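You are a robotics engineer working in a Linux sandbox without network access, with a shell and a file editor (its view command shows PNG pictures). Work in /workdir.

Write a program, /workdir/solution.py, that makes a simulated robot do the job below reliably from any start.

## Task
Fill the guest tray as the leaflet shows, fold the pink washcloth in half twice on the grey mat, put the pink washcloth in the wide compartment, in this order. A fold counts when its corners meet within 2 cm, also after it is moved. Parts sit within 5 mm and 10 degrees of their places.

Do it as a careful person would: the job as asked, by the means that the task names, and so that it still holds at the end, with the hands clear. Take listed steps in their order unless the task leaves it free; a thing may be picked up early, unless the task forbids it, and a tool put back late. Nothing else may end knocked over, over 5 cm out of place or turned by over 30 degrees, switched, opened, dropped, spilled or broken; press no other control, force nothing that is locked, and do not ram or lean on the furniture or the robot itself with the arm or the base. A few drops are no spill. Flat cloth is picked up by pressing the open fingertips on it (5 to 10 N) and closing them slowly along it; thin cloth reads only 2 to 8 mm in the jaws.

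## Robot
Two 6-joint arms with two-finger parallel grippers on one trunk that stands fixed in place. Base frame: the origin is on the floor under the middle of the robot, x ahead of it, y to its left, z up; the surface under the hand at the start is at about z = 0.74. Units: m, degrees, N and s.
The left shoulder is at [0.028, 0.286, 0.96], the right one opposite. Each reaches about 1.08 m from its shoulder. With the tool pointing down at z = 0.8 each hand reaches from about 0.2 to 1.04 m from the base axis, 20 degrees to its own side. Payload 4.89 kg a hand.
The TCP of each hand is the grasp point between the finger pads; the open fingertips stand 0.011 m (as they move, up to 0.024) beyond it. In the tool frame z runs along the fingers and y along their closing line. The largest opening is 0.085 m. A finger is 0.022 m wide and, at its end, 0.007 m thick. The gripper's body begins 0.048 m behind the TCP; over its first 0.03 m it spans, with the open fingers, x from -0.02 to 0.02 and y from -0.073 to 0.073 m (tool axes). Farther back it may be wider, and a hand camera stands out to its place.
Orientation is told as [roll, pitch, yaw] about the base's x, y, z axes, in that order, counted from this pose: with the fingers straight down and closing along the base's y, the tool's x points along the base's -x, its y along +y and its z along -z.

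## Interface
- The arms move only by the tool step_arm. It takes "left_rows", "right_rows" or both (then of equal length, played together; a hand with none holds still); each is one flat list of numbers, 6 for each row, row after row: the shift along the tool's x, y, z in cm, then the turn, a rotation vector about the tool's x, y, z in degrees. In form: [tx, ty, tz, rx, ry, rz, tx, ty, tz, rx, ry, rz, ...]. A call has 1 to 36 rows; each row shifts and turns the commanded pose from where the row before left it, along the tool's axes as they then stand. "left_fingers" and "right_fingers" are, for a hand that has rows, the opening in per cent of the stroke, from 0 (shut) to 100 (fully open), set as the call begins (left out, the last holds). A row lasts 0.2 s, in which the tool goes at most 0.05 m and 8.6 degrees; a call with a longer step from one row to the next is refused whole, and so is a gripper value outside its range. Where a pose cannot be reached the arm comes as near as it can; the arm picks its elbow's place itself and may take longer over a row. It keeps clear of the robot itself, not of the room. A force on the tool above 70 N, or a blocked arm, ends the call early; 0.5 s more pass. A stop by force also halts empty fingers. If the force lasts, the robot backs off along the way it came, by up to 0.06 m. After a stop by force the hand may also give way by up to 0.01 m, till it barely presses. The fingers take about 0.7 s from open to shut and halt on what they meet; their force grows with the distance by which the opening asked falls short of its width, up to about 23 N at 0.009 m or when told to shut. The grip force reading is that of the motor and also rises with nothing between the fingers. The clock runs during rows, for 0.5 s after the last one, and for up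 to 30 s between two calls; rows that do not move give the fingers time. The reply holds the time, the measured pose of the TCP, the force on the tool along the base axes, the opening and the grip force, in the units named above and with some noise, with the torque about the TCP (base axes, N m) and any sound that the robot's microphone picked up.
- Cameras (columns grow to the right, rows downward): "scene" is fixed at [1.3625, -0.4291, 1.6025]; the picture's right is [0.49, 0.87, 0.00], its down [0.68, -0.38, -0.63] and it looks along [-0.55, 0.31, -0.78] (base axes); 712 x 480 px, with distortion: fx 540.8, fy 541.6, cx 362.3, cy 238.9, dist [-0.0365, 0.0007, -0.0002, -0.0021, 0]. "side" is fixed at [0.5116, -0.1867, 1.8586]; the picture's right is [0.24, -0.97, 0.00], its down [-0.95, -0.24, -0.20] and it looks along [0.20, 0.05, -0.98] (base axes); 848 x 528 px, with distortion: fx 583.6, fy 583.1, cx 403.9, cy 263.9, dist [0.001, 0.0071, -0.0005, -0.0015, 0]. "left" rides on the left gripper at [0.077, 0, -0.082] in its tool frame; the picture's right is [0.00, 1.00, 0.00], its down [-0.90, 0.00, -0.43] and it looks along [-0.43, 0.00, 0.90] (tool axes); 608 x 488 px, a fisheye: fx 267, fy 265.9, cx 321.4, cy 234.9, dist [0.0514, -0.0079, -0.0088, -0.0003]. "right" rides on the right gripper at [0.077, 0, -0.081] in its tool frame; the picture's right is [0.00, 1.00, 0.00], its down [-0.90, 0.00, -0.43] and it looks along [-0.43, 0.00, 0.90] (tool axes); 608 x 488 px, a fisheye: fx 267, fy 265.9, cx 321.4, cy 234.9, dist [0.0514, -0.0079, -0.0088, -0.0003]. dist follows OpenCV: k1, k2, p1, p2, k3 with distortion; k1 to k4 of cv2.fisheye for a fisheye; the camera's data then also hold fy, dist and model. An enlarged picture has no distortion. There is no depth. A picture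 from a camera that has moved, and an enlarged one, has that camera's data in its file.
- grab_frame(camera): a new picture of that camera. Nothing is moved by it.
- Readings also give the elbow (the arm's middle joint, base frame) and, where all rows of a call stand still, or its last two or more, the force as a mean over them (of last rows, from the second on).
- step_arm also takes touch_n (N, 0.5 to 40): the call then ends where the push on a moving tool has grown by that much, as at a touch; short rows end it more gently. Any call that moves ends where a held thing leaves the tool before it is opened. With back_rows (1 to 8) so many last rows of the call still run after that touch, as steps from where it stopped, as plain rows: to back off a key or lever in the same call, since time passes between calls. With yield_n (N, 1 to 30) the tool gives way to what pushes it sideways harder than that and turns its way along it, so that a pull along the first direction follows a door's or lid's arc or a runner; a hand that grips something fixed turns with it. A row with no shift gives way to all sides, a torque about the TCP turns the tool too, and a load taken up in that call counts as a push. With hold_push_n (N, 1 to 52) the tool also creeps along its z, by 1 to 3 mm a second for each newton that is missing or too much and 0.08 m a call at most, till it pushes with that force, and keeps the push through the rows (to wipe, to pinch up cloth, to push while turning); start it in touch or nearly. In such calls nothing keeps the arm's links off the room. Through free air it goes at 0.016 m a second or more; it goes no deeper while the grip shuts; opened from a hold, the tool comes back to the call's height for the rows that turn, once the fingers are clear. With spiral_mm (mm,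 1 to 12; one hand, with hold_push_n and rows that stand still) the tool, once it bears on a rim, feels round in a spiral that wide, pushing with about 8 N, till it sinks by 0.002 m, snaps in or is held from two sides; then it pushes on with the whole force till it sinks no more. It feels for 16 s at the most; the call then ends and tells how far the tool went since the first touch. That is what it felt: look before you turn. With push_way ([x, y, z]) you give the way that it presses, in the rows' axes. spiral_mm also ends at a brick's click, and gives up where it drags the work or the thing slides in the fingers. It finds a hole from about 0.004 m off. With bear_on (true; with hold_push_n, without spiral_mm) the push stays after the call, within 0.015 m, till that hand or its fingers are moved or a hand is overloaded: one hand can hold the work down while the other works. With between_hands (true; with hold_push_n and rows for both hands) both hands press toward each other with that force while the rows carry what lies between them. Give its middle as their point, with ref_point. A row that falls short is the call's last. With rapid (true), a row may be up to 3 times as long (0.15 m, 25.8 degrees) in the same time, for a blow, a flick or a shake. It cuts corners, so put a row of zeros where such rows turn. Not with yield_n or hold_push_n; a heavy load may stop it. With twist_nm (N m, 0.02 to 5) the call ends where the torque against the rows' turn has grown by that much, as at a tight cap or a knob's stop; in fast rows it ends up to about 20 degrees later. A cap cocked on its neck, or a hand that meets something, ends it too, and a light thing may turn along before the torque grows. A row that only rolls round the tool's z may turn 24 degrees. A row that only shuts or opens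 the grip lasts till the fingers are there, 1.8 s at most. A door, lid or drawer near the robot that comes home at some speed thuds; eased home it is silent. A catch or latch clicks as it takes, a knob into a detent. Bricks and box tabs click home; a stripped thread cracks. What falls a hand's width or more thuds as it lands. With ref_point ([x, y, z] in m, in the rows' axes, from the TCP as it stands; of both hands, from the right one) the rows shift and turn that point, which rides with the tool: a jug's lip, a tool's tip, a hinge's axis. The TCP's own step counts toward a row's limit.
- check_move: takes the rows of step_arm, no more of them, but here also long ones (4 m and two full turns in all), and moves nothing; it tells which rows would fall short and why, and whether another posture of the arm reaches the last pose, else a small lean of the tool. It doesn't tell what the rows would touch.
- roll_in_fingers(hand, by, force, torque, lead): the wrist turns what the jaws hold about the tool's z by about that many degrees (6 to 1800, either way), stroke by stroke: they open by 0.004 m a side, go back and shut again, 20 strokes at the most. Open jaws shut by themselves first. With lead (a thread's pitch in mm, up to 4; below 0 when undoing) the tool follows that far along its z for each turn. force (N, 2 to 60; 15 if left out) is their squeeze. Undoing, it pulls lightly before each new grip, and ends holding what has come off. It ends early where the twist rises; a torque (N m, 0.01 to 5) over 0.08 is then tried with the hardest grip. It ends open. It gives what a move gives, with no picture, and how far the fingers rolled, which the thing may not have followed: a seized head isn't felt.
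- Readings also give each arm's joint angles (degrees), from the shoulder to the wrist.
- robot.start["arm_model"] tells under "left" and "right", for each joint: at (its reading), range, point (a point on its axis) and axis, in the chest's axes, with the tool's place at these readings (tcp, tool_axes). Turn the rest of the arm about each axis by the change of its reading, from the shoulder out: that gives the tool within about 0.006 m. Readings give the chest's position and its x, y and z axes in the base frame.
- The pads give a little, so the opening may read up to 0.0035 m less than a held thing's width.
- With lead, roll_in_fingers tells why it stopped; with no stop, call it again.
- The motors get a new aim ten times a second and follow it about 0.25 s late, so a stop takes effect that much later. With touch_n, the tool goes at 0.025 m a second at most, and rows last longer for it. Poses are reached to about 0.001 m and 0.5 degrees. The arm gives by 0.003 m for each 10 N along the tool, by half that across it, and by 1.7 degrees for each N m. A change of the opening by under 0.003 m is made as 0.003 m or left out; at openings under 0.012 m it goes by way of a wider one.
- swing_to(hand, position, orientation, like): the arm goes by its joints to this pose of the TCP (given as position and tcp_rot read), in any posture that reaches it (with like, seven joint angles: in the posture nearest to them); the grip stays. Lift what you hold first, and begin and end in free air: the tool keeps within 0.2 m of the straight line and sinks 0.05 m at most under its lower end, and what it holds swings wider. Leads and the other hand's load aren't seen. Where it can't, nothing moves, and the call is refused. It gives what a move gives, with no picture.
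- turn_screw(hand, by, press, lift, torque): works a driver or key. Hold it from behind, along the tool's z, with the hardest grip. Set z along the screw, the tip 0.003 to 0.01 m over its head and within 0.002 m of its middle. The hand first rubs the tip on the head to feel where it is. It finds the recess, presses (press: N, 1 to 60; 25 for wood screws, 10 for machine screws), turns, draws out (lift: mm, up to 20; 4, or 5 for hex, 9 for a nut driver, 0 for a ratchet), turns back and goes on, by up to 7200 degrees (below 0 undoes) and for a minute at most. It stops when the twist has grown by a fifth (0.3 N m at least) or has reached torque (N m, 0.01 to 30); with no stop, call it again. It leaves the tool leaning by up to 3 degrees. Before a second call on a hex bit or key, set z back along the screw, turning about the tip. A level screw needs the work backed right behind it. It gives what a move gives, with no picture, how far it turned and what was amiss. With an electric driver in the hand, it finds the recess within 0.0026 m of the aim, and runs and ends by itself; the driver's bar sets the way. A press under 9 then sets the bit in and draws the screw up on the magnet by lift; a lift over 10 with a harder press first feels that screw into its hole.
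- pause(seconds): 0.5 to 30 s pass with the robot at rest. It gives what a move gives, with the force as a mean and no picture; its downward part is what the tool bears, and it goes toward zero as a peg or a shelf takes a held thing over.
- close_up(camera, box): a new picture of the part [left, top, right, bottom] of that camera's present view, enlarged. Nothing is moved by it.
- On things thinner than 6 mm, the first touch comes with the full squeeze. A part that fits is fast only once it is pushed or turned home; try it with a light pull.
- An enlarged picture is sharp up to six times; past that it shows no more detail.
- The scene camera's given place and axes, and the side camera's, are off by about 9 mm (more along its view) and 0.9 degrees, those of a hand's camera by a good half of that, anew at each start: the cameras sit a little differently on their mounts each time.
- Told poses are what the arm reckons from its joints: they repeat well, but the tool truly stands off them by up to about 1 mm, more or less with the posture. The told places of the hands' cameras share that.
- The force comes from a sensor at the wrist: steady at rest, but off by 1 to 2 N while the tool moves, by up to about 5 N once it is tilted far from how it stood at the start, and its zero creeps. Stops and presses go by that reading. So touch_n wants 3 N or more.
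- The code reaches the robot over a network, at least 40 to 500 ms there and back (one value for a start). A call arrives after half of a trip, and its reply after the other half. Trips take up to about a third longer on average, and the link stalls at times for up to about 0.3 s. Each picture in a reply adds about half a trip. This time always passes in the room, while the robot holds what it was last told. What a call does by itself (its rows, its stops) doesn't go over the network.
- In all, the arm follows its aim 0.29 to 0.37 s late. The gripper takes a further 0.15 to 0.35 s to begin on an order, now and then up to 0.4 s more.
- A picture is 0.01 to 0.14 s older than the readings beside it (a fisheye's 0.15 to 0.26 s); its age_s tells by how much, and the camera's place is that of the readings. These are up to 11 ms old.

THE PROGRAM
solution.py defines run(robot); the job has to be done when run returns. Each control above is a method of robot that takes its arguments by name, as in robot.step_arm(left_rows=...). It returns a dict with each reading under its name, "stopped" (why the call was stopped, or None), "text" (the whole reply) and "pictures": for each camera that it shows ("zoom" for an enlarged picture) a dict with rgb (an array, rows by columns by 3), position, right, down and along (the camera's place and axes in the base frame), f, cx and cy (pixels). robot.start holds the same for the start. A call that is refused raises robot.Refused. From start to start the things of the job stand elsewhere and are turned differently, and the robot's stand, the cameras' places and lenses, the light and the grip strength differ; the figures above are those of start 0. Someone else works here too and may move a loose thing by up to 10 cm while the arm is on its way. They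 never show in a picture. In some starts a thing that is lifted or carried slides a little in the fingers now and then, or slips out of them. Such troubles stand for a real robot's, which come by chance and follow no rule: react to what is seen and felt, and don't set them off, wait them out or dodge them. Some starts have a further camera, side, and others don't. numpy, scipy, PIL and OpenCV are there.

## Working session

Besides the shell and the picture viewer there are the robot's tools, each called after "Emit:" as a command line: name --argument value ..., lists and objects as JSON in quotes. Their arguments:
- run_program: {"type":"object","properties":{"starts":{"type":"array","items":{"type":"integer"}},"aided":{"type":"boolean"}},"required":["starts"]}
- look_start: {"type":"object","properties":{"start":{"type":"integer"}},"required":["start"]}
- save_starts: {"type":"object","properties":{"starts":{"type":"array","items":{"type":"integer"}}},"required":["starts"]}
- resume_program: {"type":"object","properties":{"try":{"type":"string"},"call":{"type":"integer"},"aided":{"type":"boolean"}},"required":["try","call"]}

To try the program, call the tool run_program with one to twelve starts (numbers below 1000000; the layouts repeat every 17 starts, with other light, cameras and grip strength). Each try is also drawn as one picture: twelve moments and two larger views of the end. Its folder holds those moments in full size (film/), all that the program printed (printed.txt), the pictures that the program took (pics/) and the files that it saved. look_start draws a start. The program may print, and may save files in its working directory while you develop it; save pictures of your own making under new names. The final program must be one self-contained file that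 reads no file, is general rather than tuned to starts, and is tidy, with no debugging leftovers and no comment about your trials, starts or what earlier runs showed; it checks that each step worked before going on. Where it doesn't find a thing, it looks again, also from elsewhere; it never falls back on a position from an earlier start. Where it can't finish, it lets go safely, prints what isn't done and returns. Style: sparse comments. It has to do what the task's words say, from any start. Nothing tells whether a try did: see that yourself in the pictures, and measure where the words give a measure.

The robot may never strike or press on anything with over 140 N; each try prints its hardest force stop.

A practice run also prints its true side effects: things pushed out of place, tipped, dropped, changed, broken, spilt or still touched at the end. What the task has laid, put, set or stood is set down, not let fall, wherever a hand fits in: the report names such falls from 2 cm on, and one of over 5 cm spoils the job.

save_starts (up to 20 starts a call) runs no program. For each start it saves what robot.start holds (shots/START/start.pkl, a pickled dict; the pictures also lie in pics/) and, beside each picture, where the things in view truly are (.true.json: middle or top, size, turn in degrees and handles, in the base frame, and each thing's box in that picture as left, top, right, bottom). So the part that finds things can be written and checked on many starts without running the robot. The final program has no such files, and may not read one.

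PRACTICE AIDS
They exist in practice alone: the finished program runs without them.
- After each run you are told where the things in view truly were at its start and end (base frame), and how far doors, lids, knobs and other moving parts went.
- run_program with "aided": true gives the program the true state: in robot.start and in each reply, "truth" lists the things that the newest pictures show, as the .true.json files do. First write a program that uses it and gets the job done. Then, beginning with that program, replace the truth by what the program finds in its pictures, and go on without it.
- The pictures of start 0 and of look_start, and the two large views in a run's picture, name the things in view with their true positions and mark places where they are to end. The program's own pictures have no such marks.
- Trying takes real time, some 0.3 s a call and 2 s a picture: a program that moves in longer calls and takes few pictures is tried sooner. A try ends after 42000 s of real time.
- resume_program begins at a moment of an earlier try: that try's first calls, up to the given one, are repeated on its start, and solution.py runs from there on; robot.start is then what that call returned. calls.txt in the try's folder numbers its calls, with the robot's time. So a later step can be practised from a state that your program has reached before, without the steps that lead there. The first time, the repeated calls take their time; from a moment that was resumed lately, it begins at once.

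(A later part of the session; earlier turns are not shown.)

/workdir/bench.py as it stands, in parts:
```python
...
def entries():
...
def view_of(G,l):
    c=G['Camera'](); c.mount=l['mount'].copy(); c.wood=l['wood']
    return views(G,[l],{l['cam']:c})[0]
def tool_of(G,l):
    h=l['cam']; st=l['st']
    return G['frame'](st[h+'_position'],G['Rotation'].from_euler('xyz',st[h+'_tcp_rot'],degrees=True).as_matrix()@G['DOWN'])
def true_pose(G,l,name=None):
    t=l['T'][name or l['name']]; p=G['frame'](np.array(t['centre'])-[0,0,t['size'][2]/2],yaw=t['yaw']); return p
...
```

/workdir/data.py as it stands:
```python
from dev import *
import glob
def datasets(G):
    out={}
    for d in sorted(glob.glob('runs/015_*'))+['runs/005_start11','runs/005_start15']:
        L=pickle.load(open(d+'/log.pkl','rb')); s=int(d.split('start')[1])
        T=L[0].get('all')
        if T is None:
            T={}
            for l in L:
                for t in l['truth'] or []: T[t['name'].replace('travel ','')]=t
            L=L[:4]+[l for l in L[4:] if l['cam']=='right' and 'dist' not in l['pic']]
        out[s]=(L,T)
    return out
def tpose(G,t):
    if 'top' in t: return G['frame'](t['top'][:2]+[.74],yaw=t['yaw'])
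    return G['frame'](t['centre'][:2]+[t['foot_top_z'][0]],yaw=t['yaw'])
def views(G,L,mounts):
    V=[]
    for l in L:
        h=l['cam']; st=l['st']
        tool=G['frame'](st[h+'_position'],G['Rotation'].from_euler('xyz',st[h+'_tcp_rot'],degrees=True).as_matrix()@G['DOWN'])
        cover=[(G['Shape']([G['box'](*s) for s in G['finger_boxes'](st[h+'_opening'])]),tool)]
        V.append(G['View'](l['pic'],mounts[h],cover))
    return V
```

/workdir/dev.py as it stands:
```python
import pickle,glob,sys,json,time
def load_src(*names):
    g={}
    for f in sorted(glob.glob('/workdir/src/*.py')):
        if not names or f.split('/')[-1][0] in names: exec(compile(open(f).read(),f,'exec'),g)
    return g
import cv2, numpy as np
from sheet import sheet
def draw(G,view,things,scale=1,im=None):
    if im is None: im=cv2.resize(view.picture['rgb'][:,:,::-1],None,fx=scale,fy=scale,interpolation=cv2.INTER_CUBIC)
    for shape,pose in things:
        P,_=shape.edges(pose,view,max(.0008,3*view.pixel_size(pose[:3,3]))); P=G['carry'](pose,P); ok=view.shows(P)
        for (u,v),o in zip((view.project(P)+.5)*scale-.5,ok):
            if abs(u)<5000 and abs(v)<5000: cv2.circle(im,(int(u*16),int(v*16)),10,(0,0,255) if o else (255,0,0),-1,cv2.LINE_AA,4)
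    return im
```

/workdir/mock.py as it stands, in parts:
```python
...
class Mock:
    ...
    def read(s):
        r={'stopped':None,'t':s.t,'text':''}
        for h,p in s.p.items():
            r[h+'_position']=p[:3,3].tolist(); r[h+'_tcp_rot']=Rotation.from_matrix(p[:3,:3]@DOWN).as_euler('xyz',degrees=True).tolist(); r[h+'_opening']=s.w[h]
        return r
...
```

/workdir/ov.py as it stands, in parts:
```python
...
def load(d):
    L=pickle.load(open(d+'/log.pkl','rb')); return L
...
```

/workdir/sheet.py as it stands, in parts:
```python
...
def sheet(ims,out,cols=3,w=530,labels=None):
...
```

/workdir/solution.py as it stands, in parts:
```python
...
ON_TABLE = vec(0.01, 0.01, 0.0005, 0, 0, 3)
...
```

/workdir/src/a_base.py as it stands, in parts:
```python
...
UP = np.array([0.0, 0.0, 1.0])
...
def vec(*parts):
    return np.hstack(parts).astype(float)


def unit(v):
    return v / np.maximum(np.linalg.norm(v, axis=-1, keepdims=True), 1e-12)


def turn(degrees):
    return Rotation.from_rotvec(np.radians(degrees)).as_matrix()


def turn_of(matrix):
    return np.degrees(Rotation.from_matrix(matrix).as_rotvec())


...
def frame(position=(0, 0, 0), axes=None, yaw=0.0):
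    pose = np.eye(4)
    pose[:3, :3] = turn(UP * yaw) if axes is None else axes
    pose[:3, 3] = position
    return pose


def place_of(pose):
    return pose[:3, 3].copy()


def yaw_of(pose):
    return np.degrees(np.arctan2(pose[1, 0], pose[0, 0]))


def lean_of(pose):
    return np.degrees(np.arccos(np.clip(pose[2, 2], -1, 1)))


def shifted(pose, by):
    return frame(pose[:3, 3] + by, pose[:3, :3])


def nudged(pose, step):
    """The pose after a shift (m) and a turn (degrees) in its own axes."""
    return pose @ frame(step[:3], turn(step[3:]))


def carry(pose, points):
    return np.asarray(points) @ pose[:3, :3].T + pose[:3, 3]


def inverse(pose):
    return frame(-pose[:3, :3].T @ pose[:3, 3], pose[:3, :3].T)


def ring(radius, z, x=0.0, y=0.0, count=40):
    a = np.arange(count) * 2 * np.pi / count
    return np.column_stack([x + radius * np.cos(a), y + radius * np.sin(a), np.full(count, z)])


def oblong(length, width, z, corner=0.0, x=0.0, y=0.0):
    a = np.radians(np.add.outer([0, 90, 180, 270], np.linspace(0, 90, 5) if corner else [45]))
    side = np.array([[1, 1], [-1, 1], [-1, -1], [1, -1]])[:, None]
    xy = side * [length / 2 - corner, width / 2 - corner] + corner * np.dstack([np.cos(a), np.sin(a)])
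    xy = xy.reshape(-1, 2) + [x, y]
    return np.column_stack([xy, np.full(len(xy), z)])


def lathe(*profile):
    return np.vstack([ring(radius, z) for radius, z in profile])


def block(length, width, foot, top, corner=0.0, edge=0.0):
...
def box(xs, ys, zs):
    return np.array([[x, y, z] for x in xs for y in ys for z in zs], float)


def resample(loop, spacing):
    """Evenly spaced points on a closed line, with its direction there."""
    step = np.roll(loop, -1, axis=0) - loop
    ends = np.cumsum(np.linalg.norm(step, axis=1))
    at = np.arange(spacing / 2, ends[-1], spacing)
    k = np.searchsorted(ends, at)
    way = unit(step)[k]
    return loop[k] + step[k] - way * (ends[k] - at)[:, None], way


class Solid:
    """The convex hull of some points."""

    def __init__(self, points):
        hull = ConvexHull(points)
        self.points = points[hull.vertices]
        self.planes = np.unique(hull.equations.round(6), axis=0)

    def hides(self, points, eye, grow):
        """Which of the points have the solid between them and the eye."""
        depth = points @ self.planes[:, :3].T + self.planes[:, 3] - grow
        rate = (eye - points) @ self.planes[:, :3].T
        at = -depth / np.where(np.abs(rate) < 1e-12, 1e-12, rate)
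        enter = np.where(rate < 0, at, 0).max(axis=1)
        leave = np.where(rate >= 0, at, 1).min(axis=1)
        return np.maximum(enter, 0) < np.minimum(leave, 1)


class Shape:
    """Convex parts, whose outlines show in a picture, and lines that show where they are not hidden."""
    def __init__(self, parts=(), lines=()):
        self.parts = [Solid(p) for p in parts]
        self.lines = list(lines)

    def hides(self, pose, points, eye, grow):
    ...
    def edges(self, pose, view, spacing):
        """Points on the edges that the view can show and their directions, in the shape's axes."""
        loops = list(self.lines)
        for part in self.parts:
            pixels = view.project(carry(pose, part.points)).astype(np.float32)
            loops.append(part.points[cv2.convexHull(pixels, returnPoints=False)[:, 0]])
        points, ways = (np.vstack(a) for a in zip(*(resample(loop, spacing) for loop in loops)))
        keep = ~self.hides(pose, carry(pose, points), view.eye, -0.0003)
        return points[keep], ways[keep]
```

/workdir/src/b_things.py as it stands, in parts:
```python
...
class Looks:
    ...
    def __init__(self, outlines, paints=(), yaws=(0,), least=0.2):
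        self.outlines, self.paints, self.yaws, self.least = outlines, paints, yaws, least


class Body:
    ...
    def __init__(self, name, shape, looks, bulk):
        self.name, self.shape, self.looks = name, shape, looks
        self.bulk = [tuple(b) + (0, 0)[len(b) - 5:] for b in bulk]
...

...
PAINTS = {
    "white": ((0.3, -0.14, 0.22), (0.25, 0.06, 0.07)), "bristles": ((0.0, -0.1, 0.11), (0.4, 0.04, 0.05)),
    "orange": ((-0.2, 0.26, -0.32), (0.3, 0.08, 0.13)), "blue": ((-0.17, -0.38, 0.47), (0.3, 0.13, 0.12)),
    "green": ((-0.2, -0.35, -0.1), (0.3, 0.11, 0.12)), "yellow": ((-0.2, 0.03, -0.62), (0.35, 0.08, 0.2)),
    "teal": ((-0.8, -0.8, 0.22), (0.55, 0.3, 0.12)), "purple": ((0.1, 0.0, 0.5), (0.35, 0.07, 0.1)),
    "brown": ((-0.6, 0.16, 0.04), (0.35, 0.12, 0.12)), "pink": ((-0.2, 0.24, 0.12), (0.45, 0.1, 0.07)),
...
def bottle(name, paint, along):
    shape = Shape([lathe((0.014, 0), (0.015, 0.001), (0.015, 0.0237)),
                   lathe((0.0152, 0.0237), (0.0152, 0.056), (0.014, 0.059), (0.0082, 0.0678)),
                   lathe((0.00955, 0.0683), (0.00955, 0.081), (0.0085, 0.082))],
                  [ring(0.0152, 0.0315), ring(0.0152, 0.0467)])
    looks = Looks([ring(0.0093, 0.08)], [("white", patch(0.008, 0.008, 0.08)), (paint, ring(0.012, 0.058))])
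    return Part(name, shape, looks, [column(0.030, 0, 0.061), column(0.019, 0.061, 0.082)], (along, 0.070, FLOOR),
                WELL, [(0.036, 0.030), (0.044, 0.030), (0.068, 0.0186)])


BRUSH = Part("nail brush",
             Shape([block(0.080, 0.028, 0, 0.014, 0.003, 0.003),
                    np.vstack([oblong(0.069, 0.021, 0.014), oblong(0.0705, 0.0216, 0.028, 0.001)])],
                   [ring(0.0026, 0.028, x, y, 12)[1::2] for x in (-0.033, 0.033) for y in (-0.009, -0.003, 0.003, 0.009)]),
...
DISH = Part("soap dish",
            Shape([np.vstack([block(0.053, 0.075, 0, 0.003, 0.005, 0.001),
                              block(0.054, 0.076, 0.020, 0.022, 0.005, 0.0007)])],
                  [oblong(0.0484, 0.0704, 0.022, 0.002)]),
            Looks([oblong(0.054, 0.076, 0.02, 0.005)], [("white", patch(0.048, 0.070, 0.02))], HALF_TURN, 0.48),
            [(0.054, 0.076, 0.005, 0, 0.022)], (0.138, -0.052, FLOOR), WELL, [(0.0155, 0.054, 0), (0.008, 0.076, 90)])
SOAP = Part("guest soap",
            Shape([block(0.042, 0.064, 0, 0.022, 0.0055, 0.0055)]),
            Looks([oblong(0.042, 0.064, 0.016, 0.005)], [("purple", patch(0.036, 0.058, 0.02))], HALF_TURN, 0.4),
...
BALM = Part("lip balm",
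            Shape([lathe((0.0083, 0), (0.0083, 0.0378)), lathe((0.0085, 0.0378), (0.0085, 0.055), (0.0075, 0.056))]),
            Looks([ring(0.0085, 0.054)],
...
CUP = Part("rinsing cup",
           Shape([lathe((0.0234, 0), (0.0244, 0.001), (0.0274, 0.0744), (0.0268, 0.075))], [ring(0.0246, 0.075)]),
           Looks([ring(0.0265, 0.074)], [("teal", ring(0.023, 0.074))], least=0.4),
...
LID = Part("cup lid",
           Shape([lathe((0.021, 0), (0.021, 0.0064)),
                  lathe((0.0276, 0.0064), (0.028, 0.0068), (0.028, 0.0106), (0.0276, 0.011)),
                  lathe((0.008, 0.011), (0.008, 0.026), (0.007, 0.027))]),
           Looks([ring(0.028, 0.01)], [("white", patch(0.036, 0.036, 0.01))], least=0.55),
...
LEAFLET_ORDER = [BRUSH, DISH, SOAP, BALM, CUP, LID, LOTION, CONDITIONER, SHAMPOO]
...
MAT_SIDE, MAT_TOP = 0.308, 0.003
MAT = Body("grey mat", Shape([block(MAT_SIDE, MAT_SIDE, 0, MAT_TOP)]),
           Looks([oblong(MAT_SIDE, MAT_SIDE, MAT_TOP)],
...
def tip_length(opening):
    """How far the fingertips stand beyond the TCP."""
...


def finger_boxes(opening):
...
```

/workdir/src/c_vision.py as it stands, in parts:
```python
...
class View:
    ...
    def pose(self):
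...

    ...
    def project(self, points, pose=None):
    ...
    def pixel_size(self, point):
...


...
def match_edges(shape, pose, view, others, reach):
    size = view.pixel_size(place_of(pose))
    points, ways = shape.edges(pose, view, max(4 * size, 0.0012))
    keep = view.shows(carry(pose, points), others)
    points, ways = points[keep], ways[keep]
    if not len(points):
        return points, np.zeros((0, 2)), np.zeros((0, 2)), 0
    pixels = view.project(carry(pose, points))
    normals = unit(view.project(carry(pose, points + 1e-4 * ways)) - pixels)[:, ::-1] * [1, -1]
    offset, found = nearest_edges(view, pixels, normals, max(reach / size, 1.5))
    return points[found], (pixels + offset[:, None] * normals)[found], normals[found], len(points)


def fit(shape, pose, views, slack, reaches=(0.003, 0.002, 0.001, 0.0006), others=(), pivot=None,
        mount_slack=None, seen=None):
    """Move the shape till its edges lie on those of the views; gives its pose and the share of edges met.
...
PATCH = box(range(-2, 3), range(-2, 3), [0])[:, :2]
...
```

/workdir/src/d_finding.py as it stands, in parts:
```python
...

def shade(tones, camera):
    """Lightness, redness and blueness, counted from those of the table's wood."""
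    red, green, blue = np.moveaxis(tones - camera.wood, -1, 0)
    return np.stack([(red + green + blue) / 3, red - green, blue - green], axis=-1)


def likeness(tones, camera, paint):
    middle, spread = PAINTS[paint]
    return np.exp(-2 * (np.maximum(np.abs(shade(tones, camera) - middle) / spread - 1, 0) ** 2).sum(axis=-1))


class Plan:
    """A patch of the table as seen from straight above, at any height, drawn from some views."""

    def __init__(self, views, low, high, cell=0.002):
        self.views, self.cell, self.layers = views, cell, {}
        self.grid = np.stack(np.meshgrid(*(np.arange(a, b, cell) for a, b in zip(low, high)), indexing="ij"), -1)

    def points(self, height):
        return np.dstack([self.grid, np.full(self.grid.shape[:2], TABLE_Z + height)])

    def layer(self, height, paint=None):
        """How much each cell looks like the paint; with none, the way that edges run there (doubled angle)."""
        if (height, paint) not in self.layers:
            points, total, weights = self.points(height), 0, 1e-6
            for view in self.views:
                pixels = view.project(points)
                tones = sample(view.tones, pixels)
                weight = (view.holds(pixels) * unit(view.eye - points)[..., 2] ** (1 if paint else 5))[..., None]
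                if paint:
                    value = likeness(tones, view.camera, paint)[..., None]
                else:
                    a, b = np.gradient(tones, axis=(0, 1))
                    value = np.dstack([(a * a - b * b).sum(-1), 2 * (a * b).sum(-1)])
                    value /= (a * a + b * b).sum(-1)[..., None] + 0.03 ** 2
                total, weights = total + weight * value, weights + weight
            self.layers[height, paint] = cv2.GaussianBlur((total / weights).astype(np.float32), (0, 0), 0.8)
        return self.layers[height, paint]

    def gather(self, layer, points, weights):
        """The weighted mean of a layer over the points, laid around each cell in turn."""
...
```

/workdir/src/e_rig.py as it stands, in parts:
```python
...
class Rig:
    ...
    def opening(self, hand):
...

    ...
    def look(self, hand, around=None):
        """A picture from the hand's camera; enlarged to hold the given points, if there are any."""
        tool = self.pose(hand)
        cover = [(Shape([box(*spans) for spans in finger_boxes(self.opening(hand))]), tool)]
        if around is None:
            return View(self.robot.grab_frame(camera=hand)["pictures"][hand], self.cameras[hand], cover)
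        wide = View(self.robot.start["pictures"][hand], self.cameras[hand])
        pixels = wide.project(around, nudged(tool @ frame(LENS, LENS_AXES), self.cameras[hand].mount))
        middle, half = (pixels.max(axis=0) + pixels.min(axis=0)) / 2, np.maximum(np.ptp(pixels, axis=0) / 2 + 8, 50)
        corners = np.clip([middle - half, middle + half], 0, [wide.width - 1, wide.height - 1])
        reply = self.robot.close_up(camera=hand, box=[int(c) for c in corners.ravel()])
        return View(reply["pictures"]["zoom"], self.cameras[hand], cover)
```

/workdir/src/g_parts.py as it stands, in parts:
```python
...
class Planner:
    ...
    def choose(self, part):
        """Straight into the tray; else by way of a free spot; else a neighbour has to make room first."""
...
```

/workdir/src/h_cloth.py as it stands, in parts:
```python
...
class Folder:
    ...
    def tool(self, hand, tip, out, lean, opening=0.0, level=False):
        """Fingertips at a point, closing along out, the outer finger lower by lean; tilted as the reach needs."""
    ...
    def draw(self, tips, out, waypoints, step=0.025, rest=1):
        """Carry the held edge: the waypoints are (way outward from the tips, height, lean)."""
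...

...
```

```bash
cd /workdir && python3 - <<'E'
import re
p='src/a_base.py'; s=open(p).read()
old=s[s.index('def resample'):s.index('class Solid')]
new='''def resample(loop, spacing, image=None):
    """Points on a closed line, evenly spaced on it or on its image, with its direction there."""
    step, image = np.roll(loop, -1, axis=0) - loop, loop if image is None else image
    lengths = np.linalg.norm(np.roll(image, -1, axis=0) - image, axis=1)
    ends = np.cumsum(lengths)
    at = np.arange(spacing / 2, ends[-1], spacing)
    k = np.searchsorted(ends, at)
    return loop[k] + step[k] * (1 - (ends[k] - at) / lengths[k])[:, None], unit(step)[k]


'''
s=s.replace(old,new)
s=s.replace('''        points, ways = (np.vstack(a) for a in zip(*(resample(loop, spacing) for loop in loops)))
''','''        points, ways = (np.vstack(a) for a in zip(*(resample(loop, spacing, view.project(carry(pose, loop)))
                                                    for loop in loops)))
''')
s=s.replace('''"""Points on the edges that the view can show and their directions, in the shape's axes."""''','''"""Points, so many pixels apart, on the edges that the view can show; and their directions. In the shape's axes."""''')
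open(p,'w').write(s)
p='src/c_vision.py'; s=open(p).read()
s=s.replace("shape.edges(pose, view, max(4 * size, 0.0012))","shape.edges(pose, view, max(3, 0.001 / size))")
open(p,'w').write(s)
p='dev.py'; s=open(p).read()
s=s.replace("max(.0008,3*view.pixel_size(pose[:3,3]))","max(3,.0008/view.pixel_size(pose[:3,3]))")
open(p,'w').write(s)
E
cat > m7.py <<'E'
from bench import *
G=load_src(*'abcde'); globals().update(G)
E=[e for e in entries() if e['kind'] in('held',) and e['T'][e['name']]['tilt']<2]
BY={b.name:b for b in LEAFLET_ORDER}
PT={'nail brush':[('brown',),('bristles',)],'soap dish':[('white',)],'guest soap':[('purple',)],'lip balm':[('yellow',),('white',)],'rinsing cup':[('teal',)],'cup lid':[('white',)]*3}
for n,c in (('lotion','green'),('conditioner','blue'),('shampoo','orange')): PT[n+' bottle']=[(c,),(c,'white'),('white',)]
def hue(v,paint):
    m,s=map(np.array,PAINTS[paint]); sd=shade(v.tones,v.camera)[...,1:]
    return np.exp(-2*(np.maximum(np.abs(sd-m[1:])/s[1:]-1,0)**2).sum(-1))
def fillm(v,pts,lab,k): cv2.fillConvexPoly(lab,cv2.convexHull(v.project(pts).round().astype(np.int32)),k)
def region(b,pose,v,H):
    lab=np.zeros((v.height,v.width),np.uint8)
    ps=[carry(pose,s.points) for s in b.shape.parts]
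    for k in np.argsort([-np.linalg.norm(p.mean(0)-v.eye) for p in ps]): fillm(v,ps[k],lab,int(k)+1)
    for s in v.cover[0][0].parts: fillm(v,carry(v.cover[0][1],s.points),lab,0)
    return sum((2*H[k][lab==k+1]-1).sum() for k in range(len(ps))),(lab>0).sum()
IN_HAND = vec(0.0015, 0.001, 0.0015, 1, 2, 1)
out=[]
for e in E[int(sys.argv[1])::2]:
    v=view_of(G,e); b=BY[e['name']]; t=true_pose(G,e); tool=tool_of(G,e)
    H=[np.max([hue(v,p) for p in ps],0) for ps in PT[b.name]]
    pads=frame(UP*(tip_length(e['st'][e['cam']+'_opening'])-.01)); held=inverse(tool)@t
    C=[]
    for x,z,tw in [(0,0,0)]+[(x,z,tw) for x,z in .006*PATCH[::2] for tw in (-20,-10,0,10,20)]:
        st=tool@nudged(pads,vec(x,0,z,0,tw,0))@inverse(pads)@held
        p,sh=fit(b.shape,st,[v],IN_HAND,pivot=tool@pads); r,a=region(b,p,v,H)
        C.append((sh,r,a,np.linalg.norm((p-t)[:3,3])*1e3,lean_of(p),(inverse(tool)@p)[2,3]-held[2,3]))
    out.append((e['run'],e['i'],b.name,e['zoom'],np.array(C)))
pickle.dump(out,open('m7_%s.pkl'%sys.argv[1],'wb'))
E
export OMP_NUM_THREADS=1 OPENBLAS_NUM_THREADS=1; time (python3 m7.py 0 & python3 m7.py 1; wait)
cat > m8.py <<'E'
import pickle,numpy as np
O=pickle.load(open('m7_0.pkl','rb'))+pickle.load(open('m7_1.pkl','rb')); print(len(O))
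for lam in (0,.25,.5,1,2):
    M={}
    for run,i,n,z,C in O:
        m=C[:,0]+lam*C[:,1]/C[0,2]; ok=(C[:,3]<2.8)&(C[:,4]<4); bad=(C[:,3]>4.5)|(C[:,4]>7)
        M.setdefault(n.split()[-1 if 'bottle' in n else 1]+'-wz'[1+z],[]).append(m[ok].max()-m[bad].max() if ok.any() else -9)
    print(lam,' '.join('%s %.2f/%.2f'%(k,min(v),np.median(v)) for k,v in sorted(M.items())))
for k in sorted({n for _,_,n,_,_ in O}):
    for z in (0,1):
        A=np.array([[C[0,0],C[0,1]/C[0,2]] for _,_,n,zz,C in O if n==k and zz==z]); print(k,z,'share',np.percentile(A[:,0],[0,50]).round(2),'paint',np.percentile(A[:,1],[0,50]).round(2))
E
python3 m8.py
```

```text
190
0 balmw -0.02/0.12 balmz 0.04/0.17 bottlew -0.05/0.11 bottlez 0.01/0.24 brushw 0.00/0.09 brushz -0.05/0.03 cupw -0.02/0.13 cupz 0.02/0.08 dishw -0.15/0.11 dishz -0.13/0.04 lidw 0.09/0.16 lidz -0.01/0.05 soapw 0.20/0.24 soapz 0.12/0.20
0.25 balmw -0.00/0.14 balmz 0.05/0.19 bottlew -0.04/0.12 bottlez 0.01/0.28 brushw 0.01/0.13 brushz -0.02/0.08 cupw -0.02/0.13 cupz 0.04/0.10 dishw -0.09/0.13 dishz -0.07/0.07 lidw 0.11/0.19 lidz 0.01/0.07 soapw 0.22/0.26 soapz 0.16/0.24
0.5 balmw 0.01/0.17 balmz 0.06/0.21 bottlew -0.04/0.12 bottlez 0.02/0.29 brushw 0.02/0.17 brushz 0.01/0.11 cupw -0.02/0.12 cupz 0.06/0.12 dishw -0.03/0.16 dishz -0.05/0.10 lidw 0.12/0.19 lidz 0.03/0.09 soapw 0.23/0.28 soapz 0.19/0.27
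1 balmw 0.03/0.17 balmz 0.08/0.24 bottlew -0.02/0.12 bottlez 0.02/0.32 brushw 0.03/0.20 brushz 0.06/0.15 cupw -0.02/0.12 cupz 0.11/0.16 dishw -0.19/0.17 dishz -0.19/0.09 lidw 0.14/0.21 lidz 0.07/0.14 soapw 0.26/0.30 soapz 0.21/0.29
2 balmw 0.05/0.16 balmz 0.12/0.31 bottlew 0.00/0.11 bottlez 0.03/0.32 brushw 0.04/0.20 brushz 0.07/0.17 cupw -0.01/0.11 cupz 0.10/0.15 dishw -0.52/0.19 dishz -0.47/0.10 lidw 0.07/0.26 lidz 0.08/0.21 soapw 0.31/0.34 soapz 0.23/0.35
conditioner bottle 0 share [0.65 0.85] paint [0.82 0.83]
conditioner bottle 1 share [0.78 0.9 ] paint [0.78 0.79]
cup lid 0 share [0.77 0.85] paint [0.94 0.95]
cup lid 1 share [0.75 0.82] paint [0.95 0.98]
guest soap 0 share [0.79 0.95] paint [0.8  0.93]
guest soap 1 share [0.86 0.95] paint [0.78 0.96]
lip balm 0 share [0.71 0.8 ] paint [0.32 0.8 ]
lip balm 1 share [0.89 0.98] paint [0.24 0.86]
lotion bottle 0 share [0.55 0.72] paint [0.52 0.76]
lotion bottle 1 share [0.73 0.87] paint [0.26 0.66]
nail brush 0 share [0.63 0.76] paint [0.47 0.64]
nail brush 1 share [0.71 0.74] paint [0.32 0.47]
rinsing cup 0 share [0.53 0.67] paint [0.69 0.83]
rinsing cup 1 share [0.59 0.75] paint [0.64 0.81]
shampoo bottle 0 share [0.61 0.76] paint [0.03 0.3 ]
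shampoo bottle 1 share [0.68 0.83] paint [0.11 0.43]
soap dish 0 share [0.5  0.66] paint [0.85 0.95]
soap dish 1 share [0.53 0.68] paint [0.74 0.91]
real	1m29.684s
user	2m52.878s
sys	0m1.161s
```

```bash
cd /workdir
cat > m9.py <<'E'
from bench import *
G=load_src(*'abcde'); globals().update(G)
E=[e for e in entries() if e['name']=='soap dish' and e['kind'] in('at','held') and e['zoom'] and e['T'][e['name']]['tilt']<2]
V=[view_of(G,e) for e in E]; print(len(E))
ims=[draw(G,v,[(DISH.shape,fit(DISH.shape,true_pose(G,e),[v],vec(.002,.002,.002,1,1,1))[0])]) for e,v in [list(zip(E,V))[k] for k in (0,4,8,13)]]
sheet(ims,'v/s.png',2,760,list('abcd'))
E
python3 m9.py
```

```text
27
```

View /workdir/v/s.png

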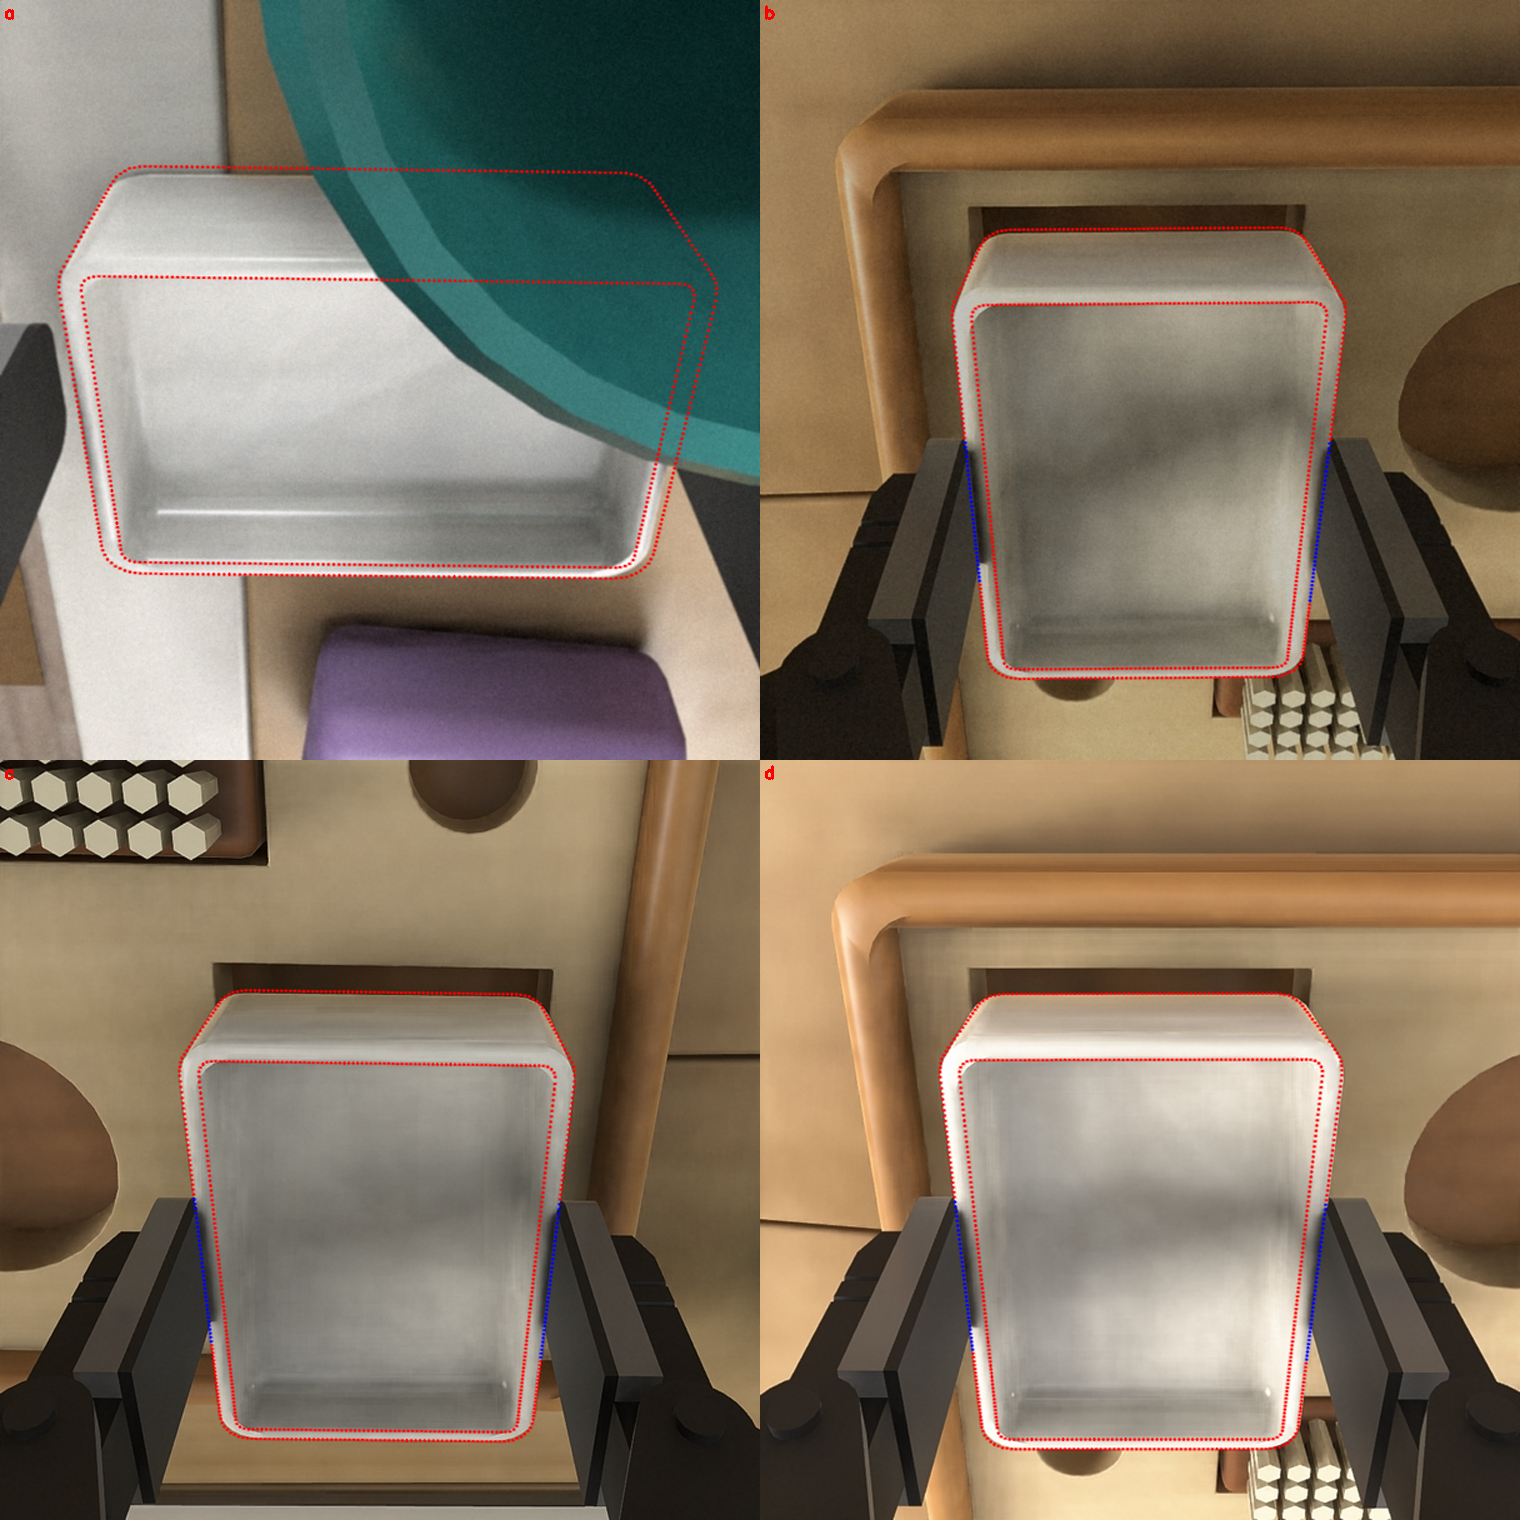

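```bash
cd /workdir && python3 - <<'E'
p='src/a_base.py'; s=open(p).read()
s=s.replace('''    def __init__(self, points):
        hull = ConvexHull(points)
        self.points = points[hull.vertices]
''','''    def __init__(self, points, *paints):
        hull = ConvexHull(points)
        self.points, self.paints = points[hull.vertices], paints
''')
s=s.replace('"""The convex hull of some points."""','"""The convex hull of some points, and the paints on it."""')
s=s.replace('''        self.parts = [Solid(p) for p in parts]
        self.lines = list(lines)
''','''        self.parts, self.lines = parts, list(lines)
''')
open(p,'w').write(s)

p='src/b_things.py'; s=open(p).read()
s=s.replace('''    shape = Shape([lathe((0.014, 0), (0.015, 0.001), (0.015, 0.0237)),
                   lathe((0.0152, 0.0237), (0.0152, 0.056), (0.014, 0.059), (0.0082, 0.0678)),
                   lathe((0.00955, 0.0683), (0.00955, 0.081), (0.0085, 0.082))],''',
'''    shape = Shape([Solid(lathe((0.014, 0), (0.015, 0.001), (0.015, 0.0237)), paint),
                   Solid(lathe((0.0152, 0.0237), (0.0152, 0.056), (0.014, 0.059), (0.0082, 0.0678)), paint, "white"),
                   Solid(lathe((0.00955, 0.0683), (0.00955, 0.081), (0.0085, 0.082)), "white")],''')
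s=s.replace('''             Shape([block(0.080, 0.028, 0, 0.014, 0.003, 0.003),
                    np.vstack([oblong(0.069, 0.021, 0.014), oblong(0.0705, 0.0216, 0.028, 0.001)])],''',
'''             Shape([Solid(block(0.080, 0.028, 0, 0.014, 0.003, 0.003), "brown"),
                    Solid(np.vstack([oblong(0.069, 0.021, 0.014), oblong(0.0705, 0.0216, 0.028, 0.001)]), "bristles")],''')
s=s.replace('''            Shape([np.vstack([block(0.053, 0.075, 0, 0.003, 0.005, 0.001),
                              block(0.054, 0.076, 0.020, 0.022, 0.005, 0.0007)])],''',
'''            Shape([Solid(np.vstack([block(0.053, 0.075, 0, 0.003, 0.005, 0.001),
                                    block(0.054, 0.076, 0.020, 0.022, 0.005, 0.0007)]), "white")],''')
s=s.replace('Shape([block(0.042, 0.064, 0, 0.022, 0.0055, 0.0055)])','Shape([Solid(block(0.042, 0.064, 0, 0.022, 0.0055, 0.0055), "purple")])')
s=s.replace('''Shape([lathe((0.0083, 0), (0.0083, 0.0378)), lathe((0.0085, 0.0378), (0.0085, 0.055), (0.0075, 0.056))]),''',
'''Shape([Solid(lathe((0.0083, 0), (0.0083, 0.0378)), "yellow"),
                   Solid(lathe((0.0085, 0.0378), (0.0085, 0.055), (0.0075, 0.056)), "white")]),''')
s=s.replace('''Shape([lathe((0.0234, 0), (0.0244, 0.001), (0.0274, 0.0744), (0.0268, 0.075))], [ring(0.0246, 0.075)]),''',
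'''Shape([Solid(lathe((0.0237, 0), (0.0247, 0.001), (0.0274, 0.0744), (0.0268, 0.075)), "teal")],
                 [ring(0.0243, 0.075)]),''')
s=s.replace('''           Shape([lathe((0.021, 0), (0.021, 0.0064)),
                  lathe((0.0276, 0.0064), (0.028, 0.0068), (0.028, 0.0106), (0.0276, 0.011)),
                  lathe((0.008, 0.011), (0.008, 0.026), (0.007, 0.027))]),''',
'''           Shape([Solid(lathe((0.021, 0), (0.021, 0.0064)), "white"),
                  Solid(lathe((0.0276, 0.0064), (0.028, 0.0068), (0.028, 0.0106), (0.0276, 0.011)), "white"),
                  Solid(lathe((0.008, 0.011), (0.008, 0.026), (0.007, 0.027)), "white")]),''')
s=s.replace('Shape([block(MAT_SIDE, MAT_SIDE, 0, MAT_TOP)])','Shape([Solid(block(MAT_SIDE, MAT_SIDE, 0, MAT_TOP))])')
open(p,'w').write(s)

p='src/e_rig.py'; s=open(p).read()
s=s.replace("Shape([box(*spans) for spans in finger_boxes(self.opening(hand))])","Shape([Solid(box(*spans)) for spans in finger_boxes(self.opening(hand))])")
open(p,'w').write(s)
p='data.py'; s=open(p).read()
s=s.replace("G['Shape']([G['box'](*s) for","G['Shape']([G['Solid'](G['box'](*s)) for")
open(p,'w').write(s)

p='src/c_vision.py'; s=open(p).read()
s=s[:s.index('CROSS =')]+'''def shade(tones, camera):
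    """Lightness, redness and blueness, counted from those of the table's wood."""
    red, green, blue = np.moveaxis(tones - camera.wood, -1, 0)
    return np.stack([(red + green + blue) / 3, red - green, blue - green], axis=-1)


def likeness(tones, camera, paint, latitude=1.0):
    middle, spread = PAINTS[paint]
    off = np.abs(shade(tones, camera) - middle) / (np.array(spread) * latitude)
    return np.exp(-2 * (np.maximum(off - 1, 0) ** 2).sum(axis=-1))


def coverage(shape, pose, view, others):
    """For each pixel, the number of the shape's solid that shows there, counted from 1."""
    solids = [(k + 1, carry(pose, part.points)) for k, part in enumerate(shape.parts)]
    solids += [(0, carry(at, part.points)) for hider, at in others for part in hider.parts]
    solids.sort(key=lambda solid: -np.linalg.norm(solid[1].mean(axis=0) - view.eye))
    numbers = np.zeros((view.height, view.width), np.uint8)
    for number, points in solids + [(0, carry(at, part.points)) for hider, at in view.cover for part in hider.parts]:
        cv2.fillConvexPoly(numbers, cv2.convexHull(view.project(points).clip(-5e3, 5e3).astype(np.int32)), number)
    return numbers[::2, ::2]


Fit = namedtuple("Fit", "pose edges colour")


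def best_fit(shape, starts, view, slack, others=(), pivot=None):
    """The fit that edges and colours bear out best; the farther from the first start, the better it has to be."""
    tones = view.tones[::2, ::2]
    votes = [0] + [2 * np.max([likeness(tones, view.camera, paint, (4, 1.2, 1.2)) for paint in part.paints], axis=0) - 1
                   for part in shape.parts]
    others = [(hider, at) for hider, at in others if np.linalg.norm((at - starts[0])[:3, 3]) < 0.12]
    area, fits = np.count_nonzero(coverage(shape, starts[0], view, others)) + 1, []
    for start in starts:
        pose, share = fit(shape, start, [view], slack, others=others, pivot=pivot)
        fits.append(Fit(pose, share, np.choose(coverage(shape, pose, view, others), votes).sum() / area))

    def merit(found):
        off = inverse(starts[0]) @ found.pose
        return (found.edges + 0.6 * found.colour
                - 4 * np.linalg.norm(place_of(off)) - 0.004 * np.linalg.norm(turn_of(off[:3, :3])))

    return max(fits, key=merit)


def scatter(pose, spacing):
    """The pose, and eight more around it on the table."""
    return [shifted(pose, by) for by in box([0, spacing, -spacing], [0, spacing, -spacing], [0]) @ turn(UP * yaw_of(pose)).T]
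'''
open(p,'w').write(s)
p='src/d_finding.py'; s=open(p).read()
s=s.replace(s[s.index('def shade'):s.index('class Plan')],'')
open(p,'w').write(s)
E
cat > m10.py <<'E'
from bench import *
G=load_src(*'abcde'); globals().update(G)
E=[e for e in entries() if e['kind'] in('held','at') and e['T'][e['name']]['tilt']<2]
BY={b.name:b for b in LEAFLET_ORDER}
IN_HAND = vec(0.0015, 0.001, 0.0015, 1, 2, 1); ON_TABLE = vec(0.01, 0.01, 0.0005, 0, 0, 3)
rng=np.random.default_rng(int(sys.argv[1])); out=[]
for e in E[int(sys.argv[1])::2]:
    v=view_of(G,e); b=BY[e['name']]; t=true_pose(G,e); tool=tool_of(G,e)
    others=[(BY[n].shape,true_pose(G,e,n)) for n in e['T'] if n in BY and n!=b.name]
    if e['kind']=='at':
        for mode,p0 in (('at',shifted(t,vec(rng.uniform(-.006,.006,2),0))@frame(yaw=rng.uniform(-3,3))),('gone',shifted(t,turn(UP*rng.uniform(0,360))@vec(.025,0,0)))):
            f=best_fit(b.shape,scatter(p0,.005),v,ON_TABLE*[.3,.3,1,0,0,1],others)
            out.append((mode,e['run'],e['i'],b.name,e['zoom'],np.linalg.norm((f.pose-t)[:3,3])*1e3,lean_of(f.pose),f.edges,f.colour))
        continue
    pads=frame(UP*(tip_length(e['st'][e['cam']+'_opening'])-.01))
    for mode,(dx,dz,tw) in (('still',(rng.normal(0,.001),rng.normal(0,.001),0)),('slid',(rng.normal(0,.002),rng.uniform(.004,.016),rng.normal(0,6)))):
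        held=inverse(nudged(pads,vec(dx,0,dz,0,tw,0))@inverse(pads))@inverse(tool)@t
        starts=[tool@nudged(pads,vec(x,0,z,0,tw,0))@inverse(pads)@held for x,z,tw in box([0,.005,-.005],[0,.005,-.005,.01,.015,.02],[0,10,-10])]
        f=best_fit(b.shape,starts,v,IN_HAND,(),tool@pads)
        out.append((mode,e['run'],e['i'],b.name,e['zoom'],np.linalg.norm((f.pose-t)[:3,3])*1e3,lean_of(f.pose),f.edges,f.colour))
pickle.dump(out,open('m10_%s.pkl'%sys.argv[1],'wb'))
E
cat > m11.py <<'E'
import pickle,numpy as np
O=pickle.load(open('m10_0.pkl','rb'))+pickle.load(open('m10_1.pkl','rb'))
for mode in ('at','gone','still','slid'):
  for z in (0,1):
    A=[o for o in O if o[0]==mode and o[4]==z]
    if not A: continue
    a=np.array([o[5:] for o in A]); print(mode,z,len(A),'err',np.percentile(a[:,0],[50,90,100]).round(1),'lean',np.percentile(a[:,1],[50,90,100]).round(1),'edges',np.percentile(a[:,2],[0,10,50,90,100]).round(2),'colour',np.percentile(a[:,3],[0,10,50,90,100]).round(2))
    if mode!='gone': print('    ',[(o[1],o[2],o[3].split()[-1],round(o[5]),round(o[6]),round(o[7],2)) for o in A if o[5]>4 or o[6]>6])
E
export OMP_NUM_THREADS=1 OPENBLAS_NUM_THREADS=1; time (python3 m10.py 0 & python3 m10.py 1; wait); python3 m11.py | sed 's/np.float64//g'
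```

```text
at 1 114 err [1.  2.8 6.9] lean [0. 0. 0.] edges [0.   0.63 0.85 0.99 1.  ] colour [0.   0.58 0.88 0.98 1.05]
     [('34', 11, 'brush', 6, 0, (0.53)), ('46', 42, 'lid', 5, 0, (0.9)), ('50', 36, 'lid', 4, 0, (0.89)), ('34', 33, 'cup', 4, 0, (0.49)), ('34', 43, 'bottle', 7, 0, (0.5)), ('35', 21, 'soap', 5, 0, 0.0), ('49', 21, 'soap', 5, 0, 0.0), ('51', 39, 'lid', 4, 0, 0.0)]
gone 1 114 err [20.  28.1 33.3] lean [0. 0. 0.] edges [0.   0.14 0.35 0.53 0.79] colour [-0.98 -0.4   0.36  0.78  1.1 ]
still 0 92 err [1.2 2.8 7. ] lean [0.5 2.  5.7] edges [0.48 0.62 0.78 0.9  0.99] colour [0.17 0.6  0.87 0.96 1.03]
     [('35', 12, 'brush', 7, 4, (0.69)), ('46', 48, 'bottle', 5, 2, (0.7)), ('47', 19, 'dish', 4, 1, (0.56)), ('47', 29, 'balm', 4, 1, (0.65)), ('49', 17, 'dish', 4, 6, (0.48))]
still 1 98 err [1.2 2.6 7.9] lean [ 0.6  1.5 11. ] edges [0.56 0.68 0.84 0.98 1.  ] colour [0.28 0.53 0.85 0.96 1.01]
     [('34', 35, 'cup', 3, 9, (0.66)), ('46', 44, 'lid', 4, 2, (0.88)), ('49', 18, 'dish', 6, 1, (0.68)), ('34', 13, 'brush', 8, 11, (0.68)), ('35', 31, 'balm', 5, 2, (0.86))]
slid 0 92 err [ 1.7  5.  15.2] lean [ 1.6  5.3 18.5] edges [0.54 0.6  0.74 0.87 0.99] colour [0.17 0.58 0.84 0.95 1.11]
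     [('35', 12, 'brush', 4, 8, (0.58)), ('44', 27, 'balm', 4, 2, (0.69)), ('44', 37, 'lid', 7, 18, (0.65)), ('37', 12, 'brush', 7, 16, (0.66)), ('47', 44, 'bottle', 5, 3, (0.74)), ('49', 35, 'cup', 3, 8, (0.54)), ('51', 17, 'dish', 4, 1, (0.59)), ('51', 30, 'balm', 4, 0, (0.65)), ('35', 35, 'cup', 15, 6, (0.55)), ('36', 22, 'soap', 1, 6, (0.82)), ('44', 22, 'soap', 2, 6, (0.68)), ('37', 27, 'balm', 6, 4, (0.7)), ('37', 55, 'bottle', 4, 4, (0.61)), ('38', 20, 'dish', 6, 4, (0.59)), ('39', 25, 'brush', 4, 1, (0.74)), ('47', 29, 'balm', 7, 4, (0.61)), ('49', 17, 'dish', 5, 3, (0.56)), ('49', 30, 'balm', 11, 12, (0.71)), ('50', 27, 'balm', 8, 4, (0.62))]
slid 1 98 err [ 1.3  5.7 13. ] lean [0.8 4.5 9.5] edges [0.49 0.68 0.83 0.97 1.  ] colour [0.26 0.52 0.8  0.94 1.17]
     [('34', 20, 'dish', 10, 4, (0.65)), ('35', 18, 'dish', 13, 6, (0.68)), ('37', 18, 'dish', 6, 3, (0.59)), ('37', 28, 'balm', 6, 8, (0.89)), ('38', 31, 'balm', 7, 5, (0.76)), ('39', 40, 'dish', 6, 5, (0.58)), ('46', 34, 'balm', 4, 8, (0.92)), ('49', 18, 'dish', 9, 7, (0.49)), ('51', 36, 'cup', 6, 5, (0.59)), ('35', 13, 'brush', 6, 8, (0.78)), ('37', 13, 'brush', 8, 10, (0.76)), ('39', 23, 'brush', 7, 9, (0.7))]
real	2m51.223s
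user	5m20.844s
sys	0m0.926s
```

```bash
cd /workdir && cat > m12.py <<'E'
from bench import *
G=load_src(*'abcde'); globals().update(G)
want=eval(sys.argv[1]); E={(e['run'],e['i']):e for e in entries()}
BY={b.name:b for b in LEAFLET_ORDER}; IN_HAND = vec(0.0015, 0.001, 0.0015, 1, 2, 1); ims=[]
for k in want:
    e=E[str(k[0]),k[1]]; v=view_of(G,e); b=BY[e['name']]; t=true_pose(G,e); tool=tool_of(G,e)
    pads=frame(UP*(tip_length(e['st'][e['cam']+'_opening'])-.01)); held=inverse(tool)@t
    f0=best_fit(b.shape,[t],v,IN_HAND,(),tool@pads)
    starts=[tool@nudged(pads,vec(x,0,z,0,tw,0))@inverse(pads)@held for x,z,tw in box([0,.005,-.005],[0,.005,-.005,-.01],[0,10,-10])]
    f=best_fit(b.shape,starts,v,IN_HAND,(),tool@pads)
    for g in (f0,f): print(k,b.name,(tool[:3,:3].T@(g.pose-t)[:3,3]*1e3).round(1),'lean %.1f edges %.2f colour %.2f'%(lean_of(g.pose),g.edges,g.colour))
    ims.append(draw(G,v,[(b.shape,f0.pose)],1 if e['zoom'] else 3)); 
    if not e['zoom']: ims[-1]=ims[-1][400:1150,550:1350]
sheet(ims,'v/s.png',3,560,[str(k) for k in want])
E
python3 m12.py "[(35,12),(34,13),(49,18),(35,31),(46,48),(34,35)]"
```

```text
(35, 12) nail brush [ 1.  -0.2  0.6] lean 0.3 edges 0.63 colour 0.74
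(35, 12) nail brush [ 1.  -0.2  0.6] lean 0.3 edges 0.63 colour 0.74
(34, 13) nail brush [ 1.3 -0.3 -0.6] lean 0.8 edges 0.75 colour 0.76
(34, 13) nail brush [ 1.3 -0.3 -0.6] lean 0.8 edges 0.75 colour 0.76
(49, 18) soap dish [0.6 0.1 0.5] lean 0.5 edges 0.53 colour 0.84
(49, 18) soap dish [-0.8  1.1  3.9] lean 0.5 edges 0.61 colour 0.80
(35, 31) lip balm [-0.3  0.4  0.6] lean 0.8 edges 1.00 colour 0.82
(35, 31) lip balm [-0.3  0.4  0.6] lean 0.8 edges 1.00 colour 0.82
(46, 48) lotion bottle [0.2 0.2 0.2] lean 0.4 edges 0.65 colour 0.81
(46, 48) lotion bottle [ 1.1  0.3 -4.5] lean 1.9 edges 0.71 colour 0.81
(34, 35) rinsing cup [ 0.1 -0.3  0.8] lean 0.2 edges 0.82 colour 0.89
(34, 35) rinsing cup [ 0.1 -0.3  0.8] lean 0.2 edges 0.82 colour 0.89
```

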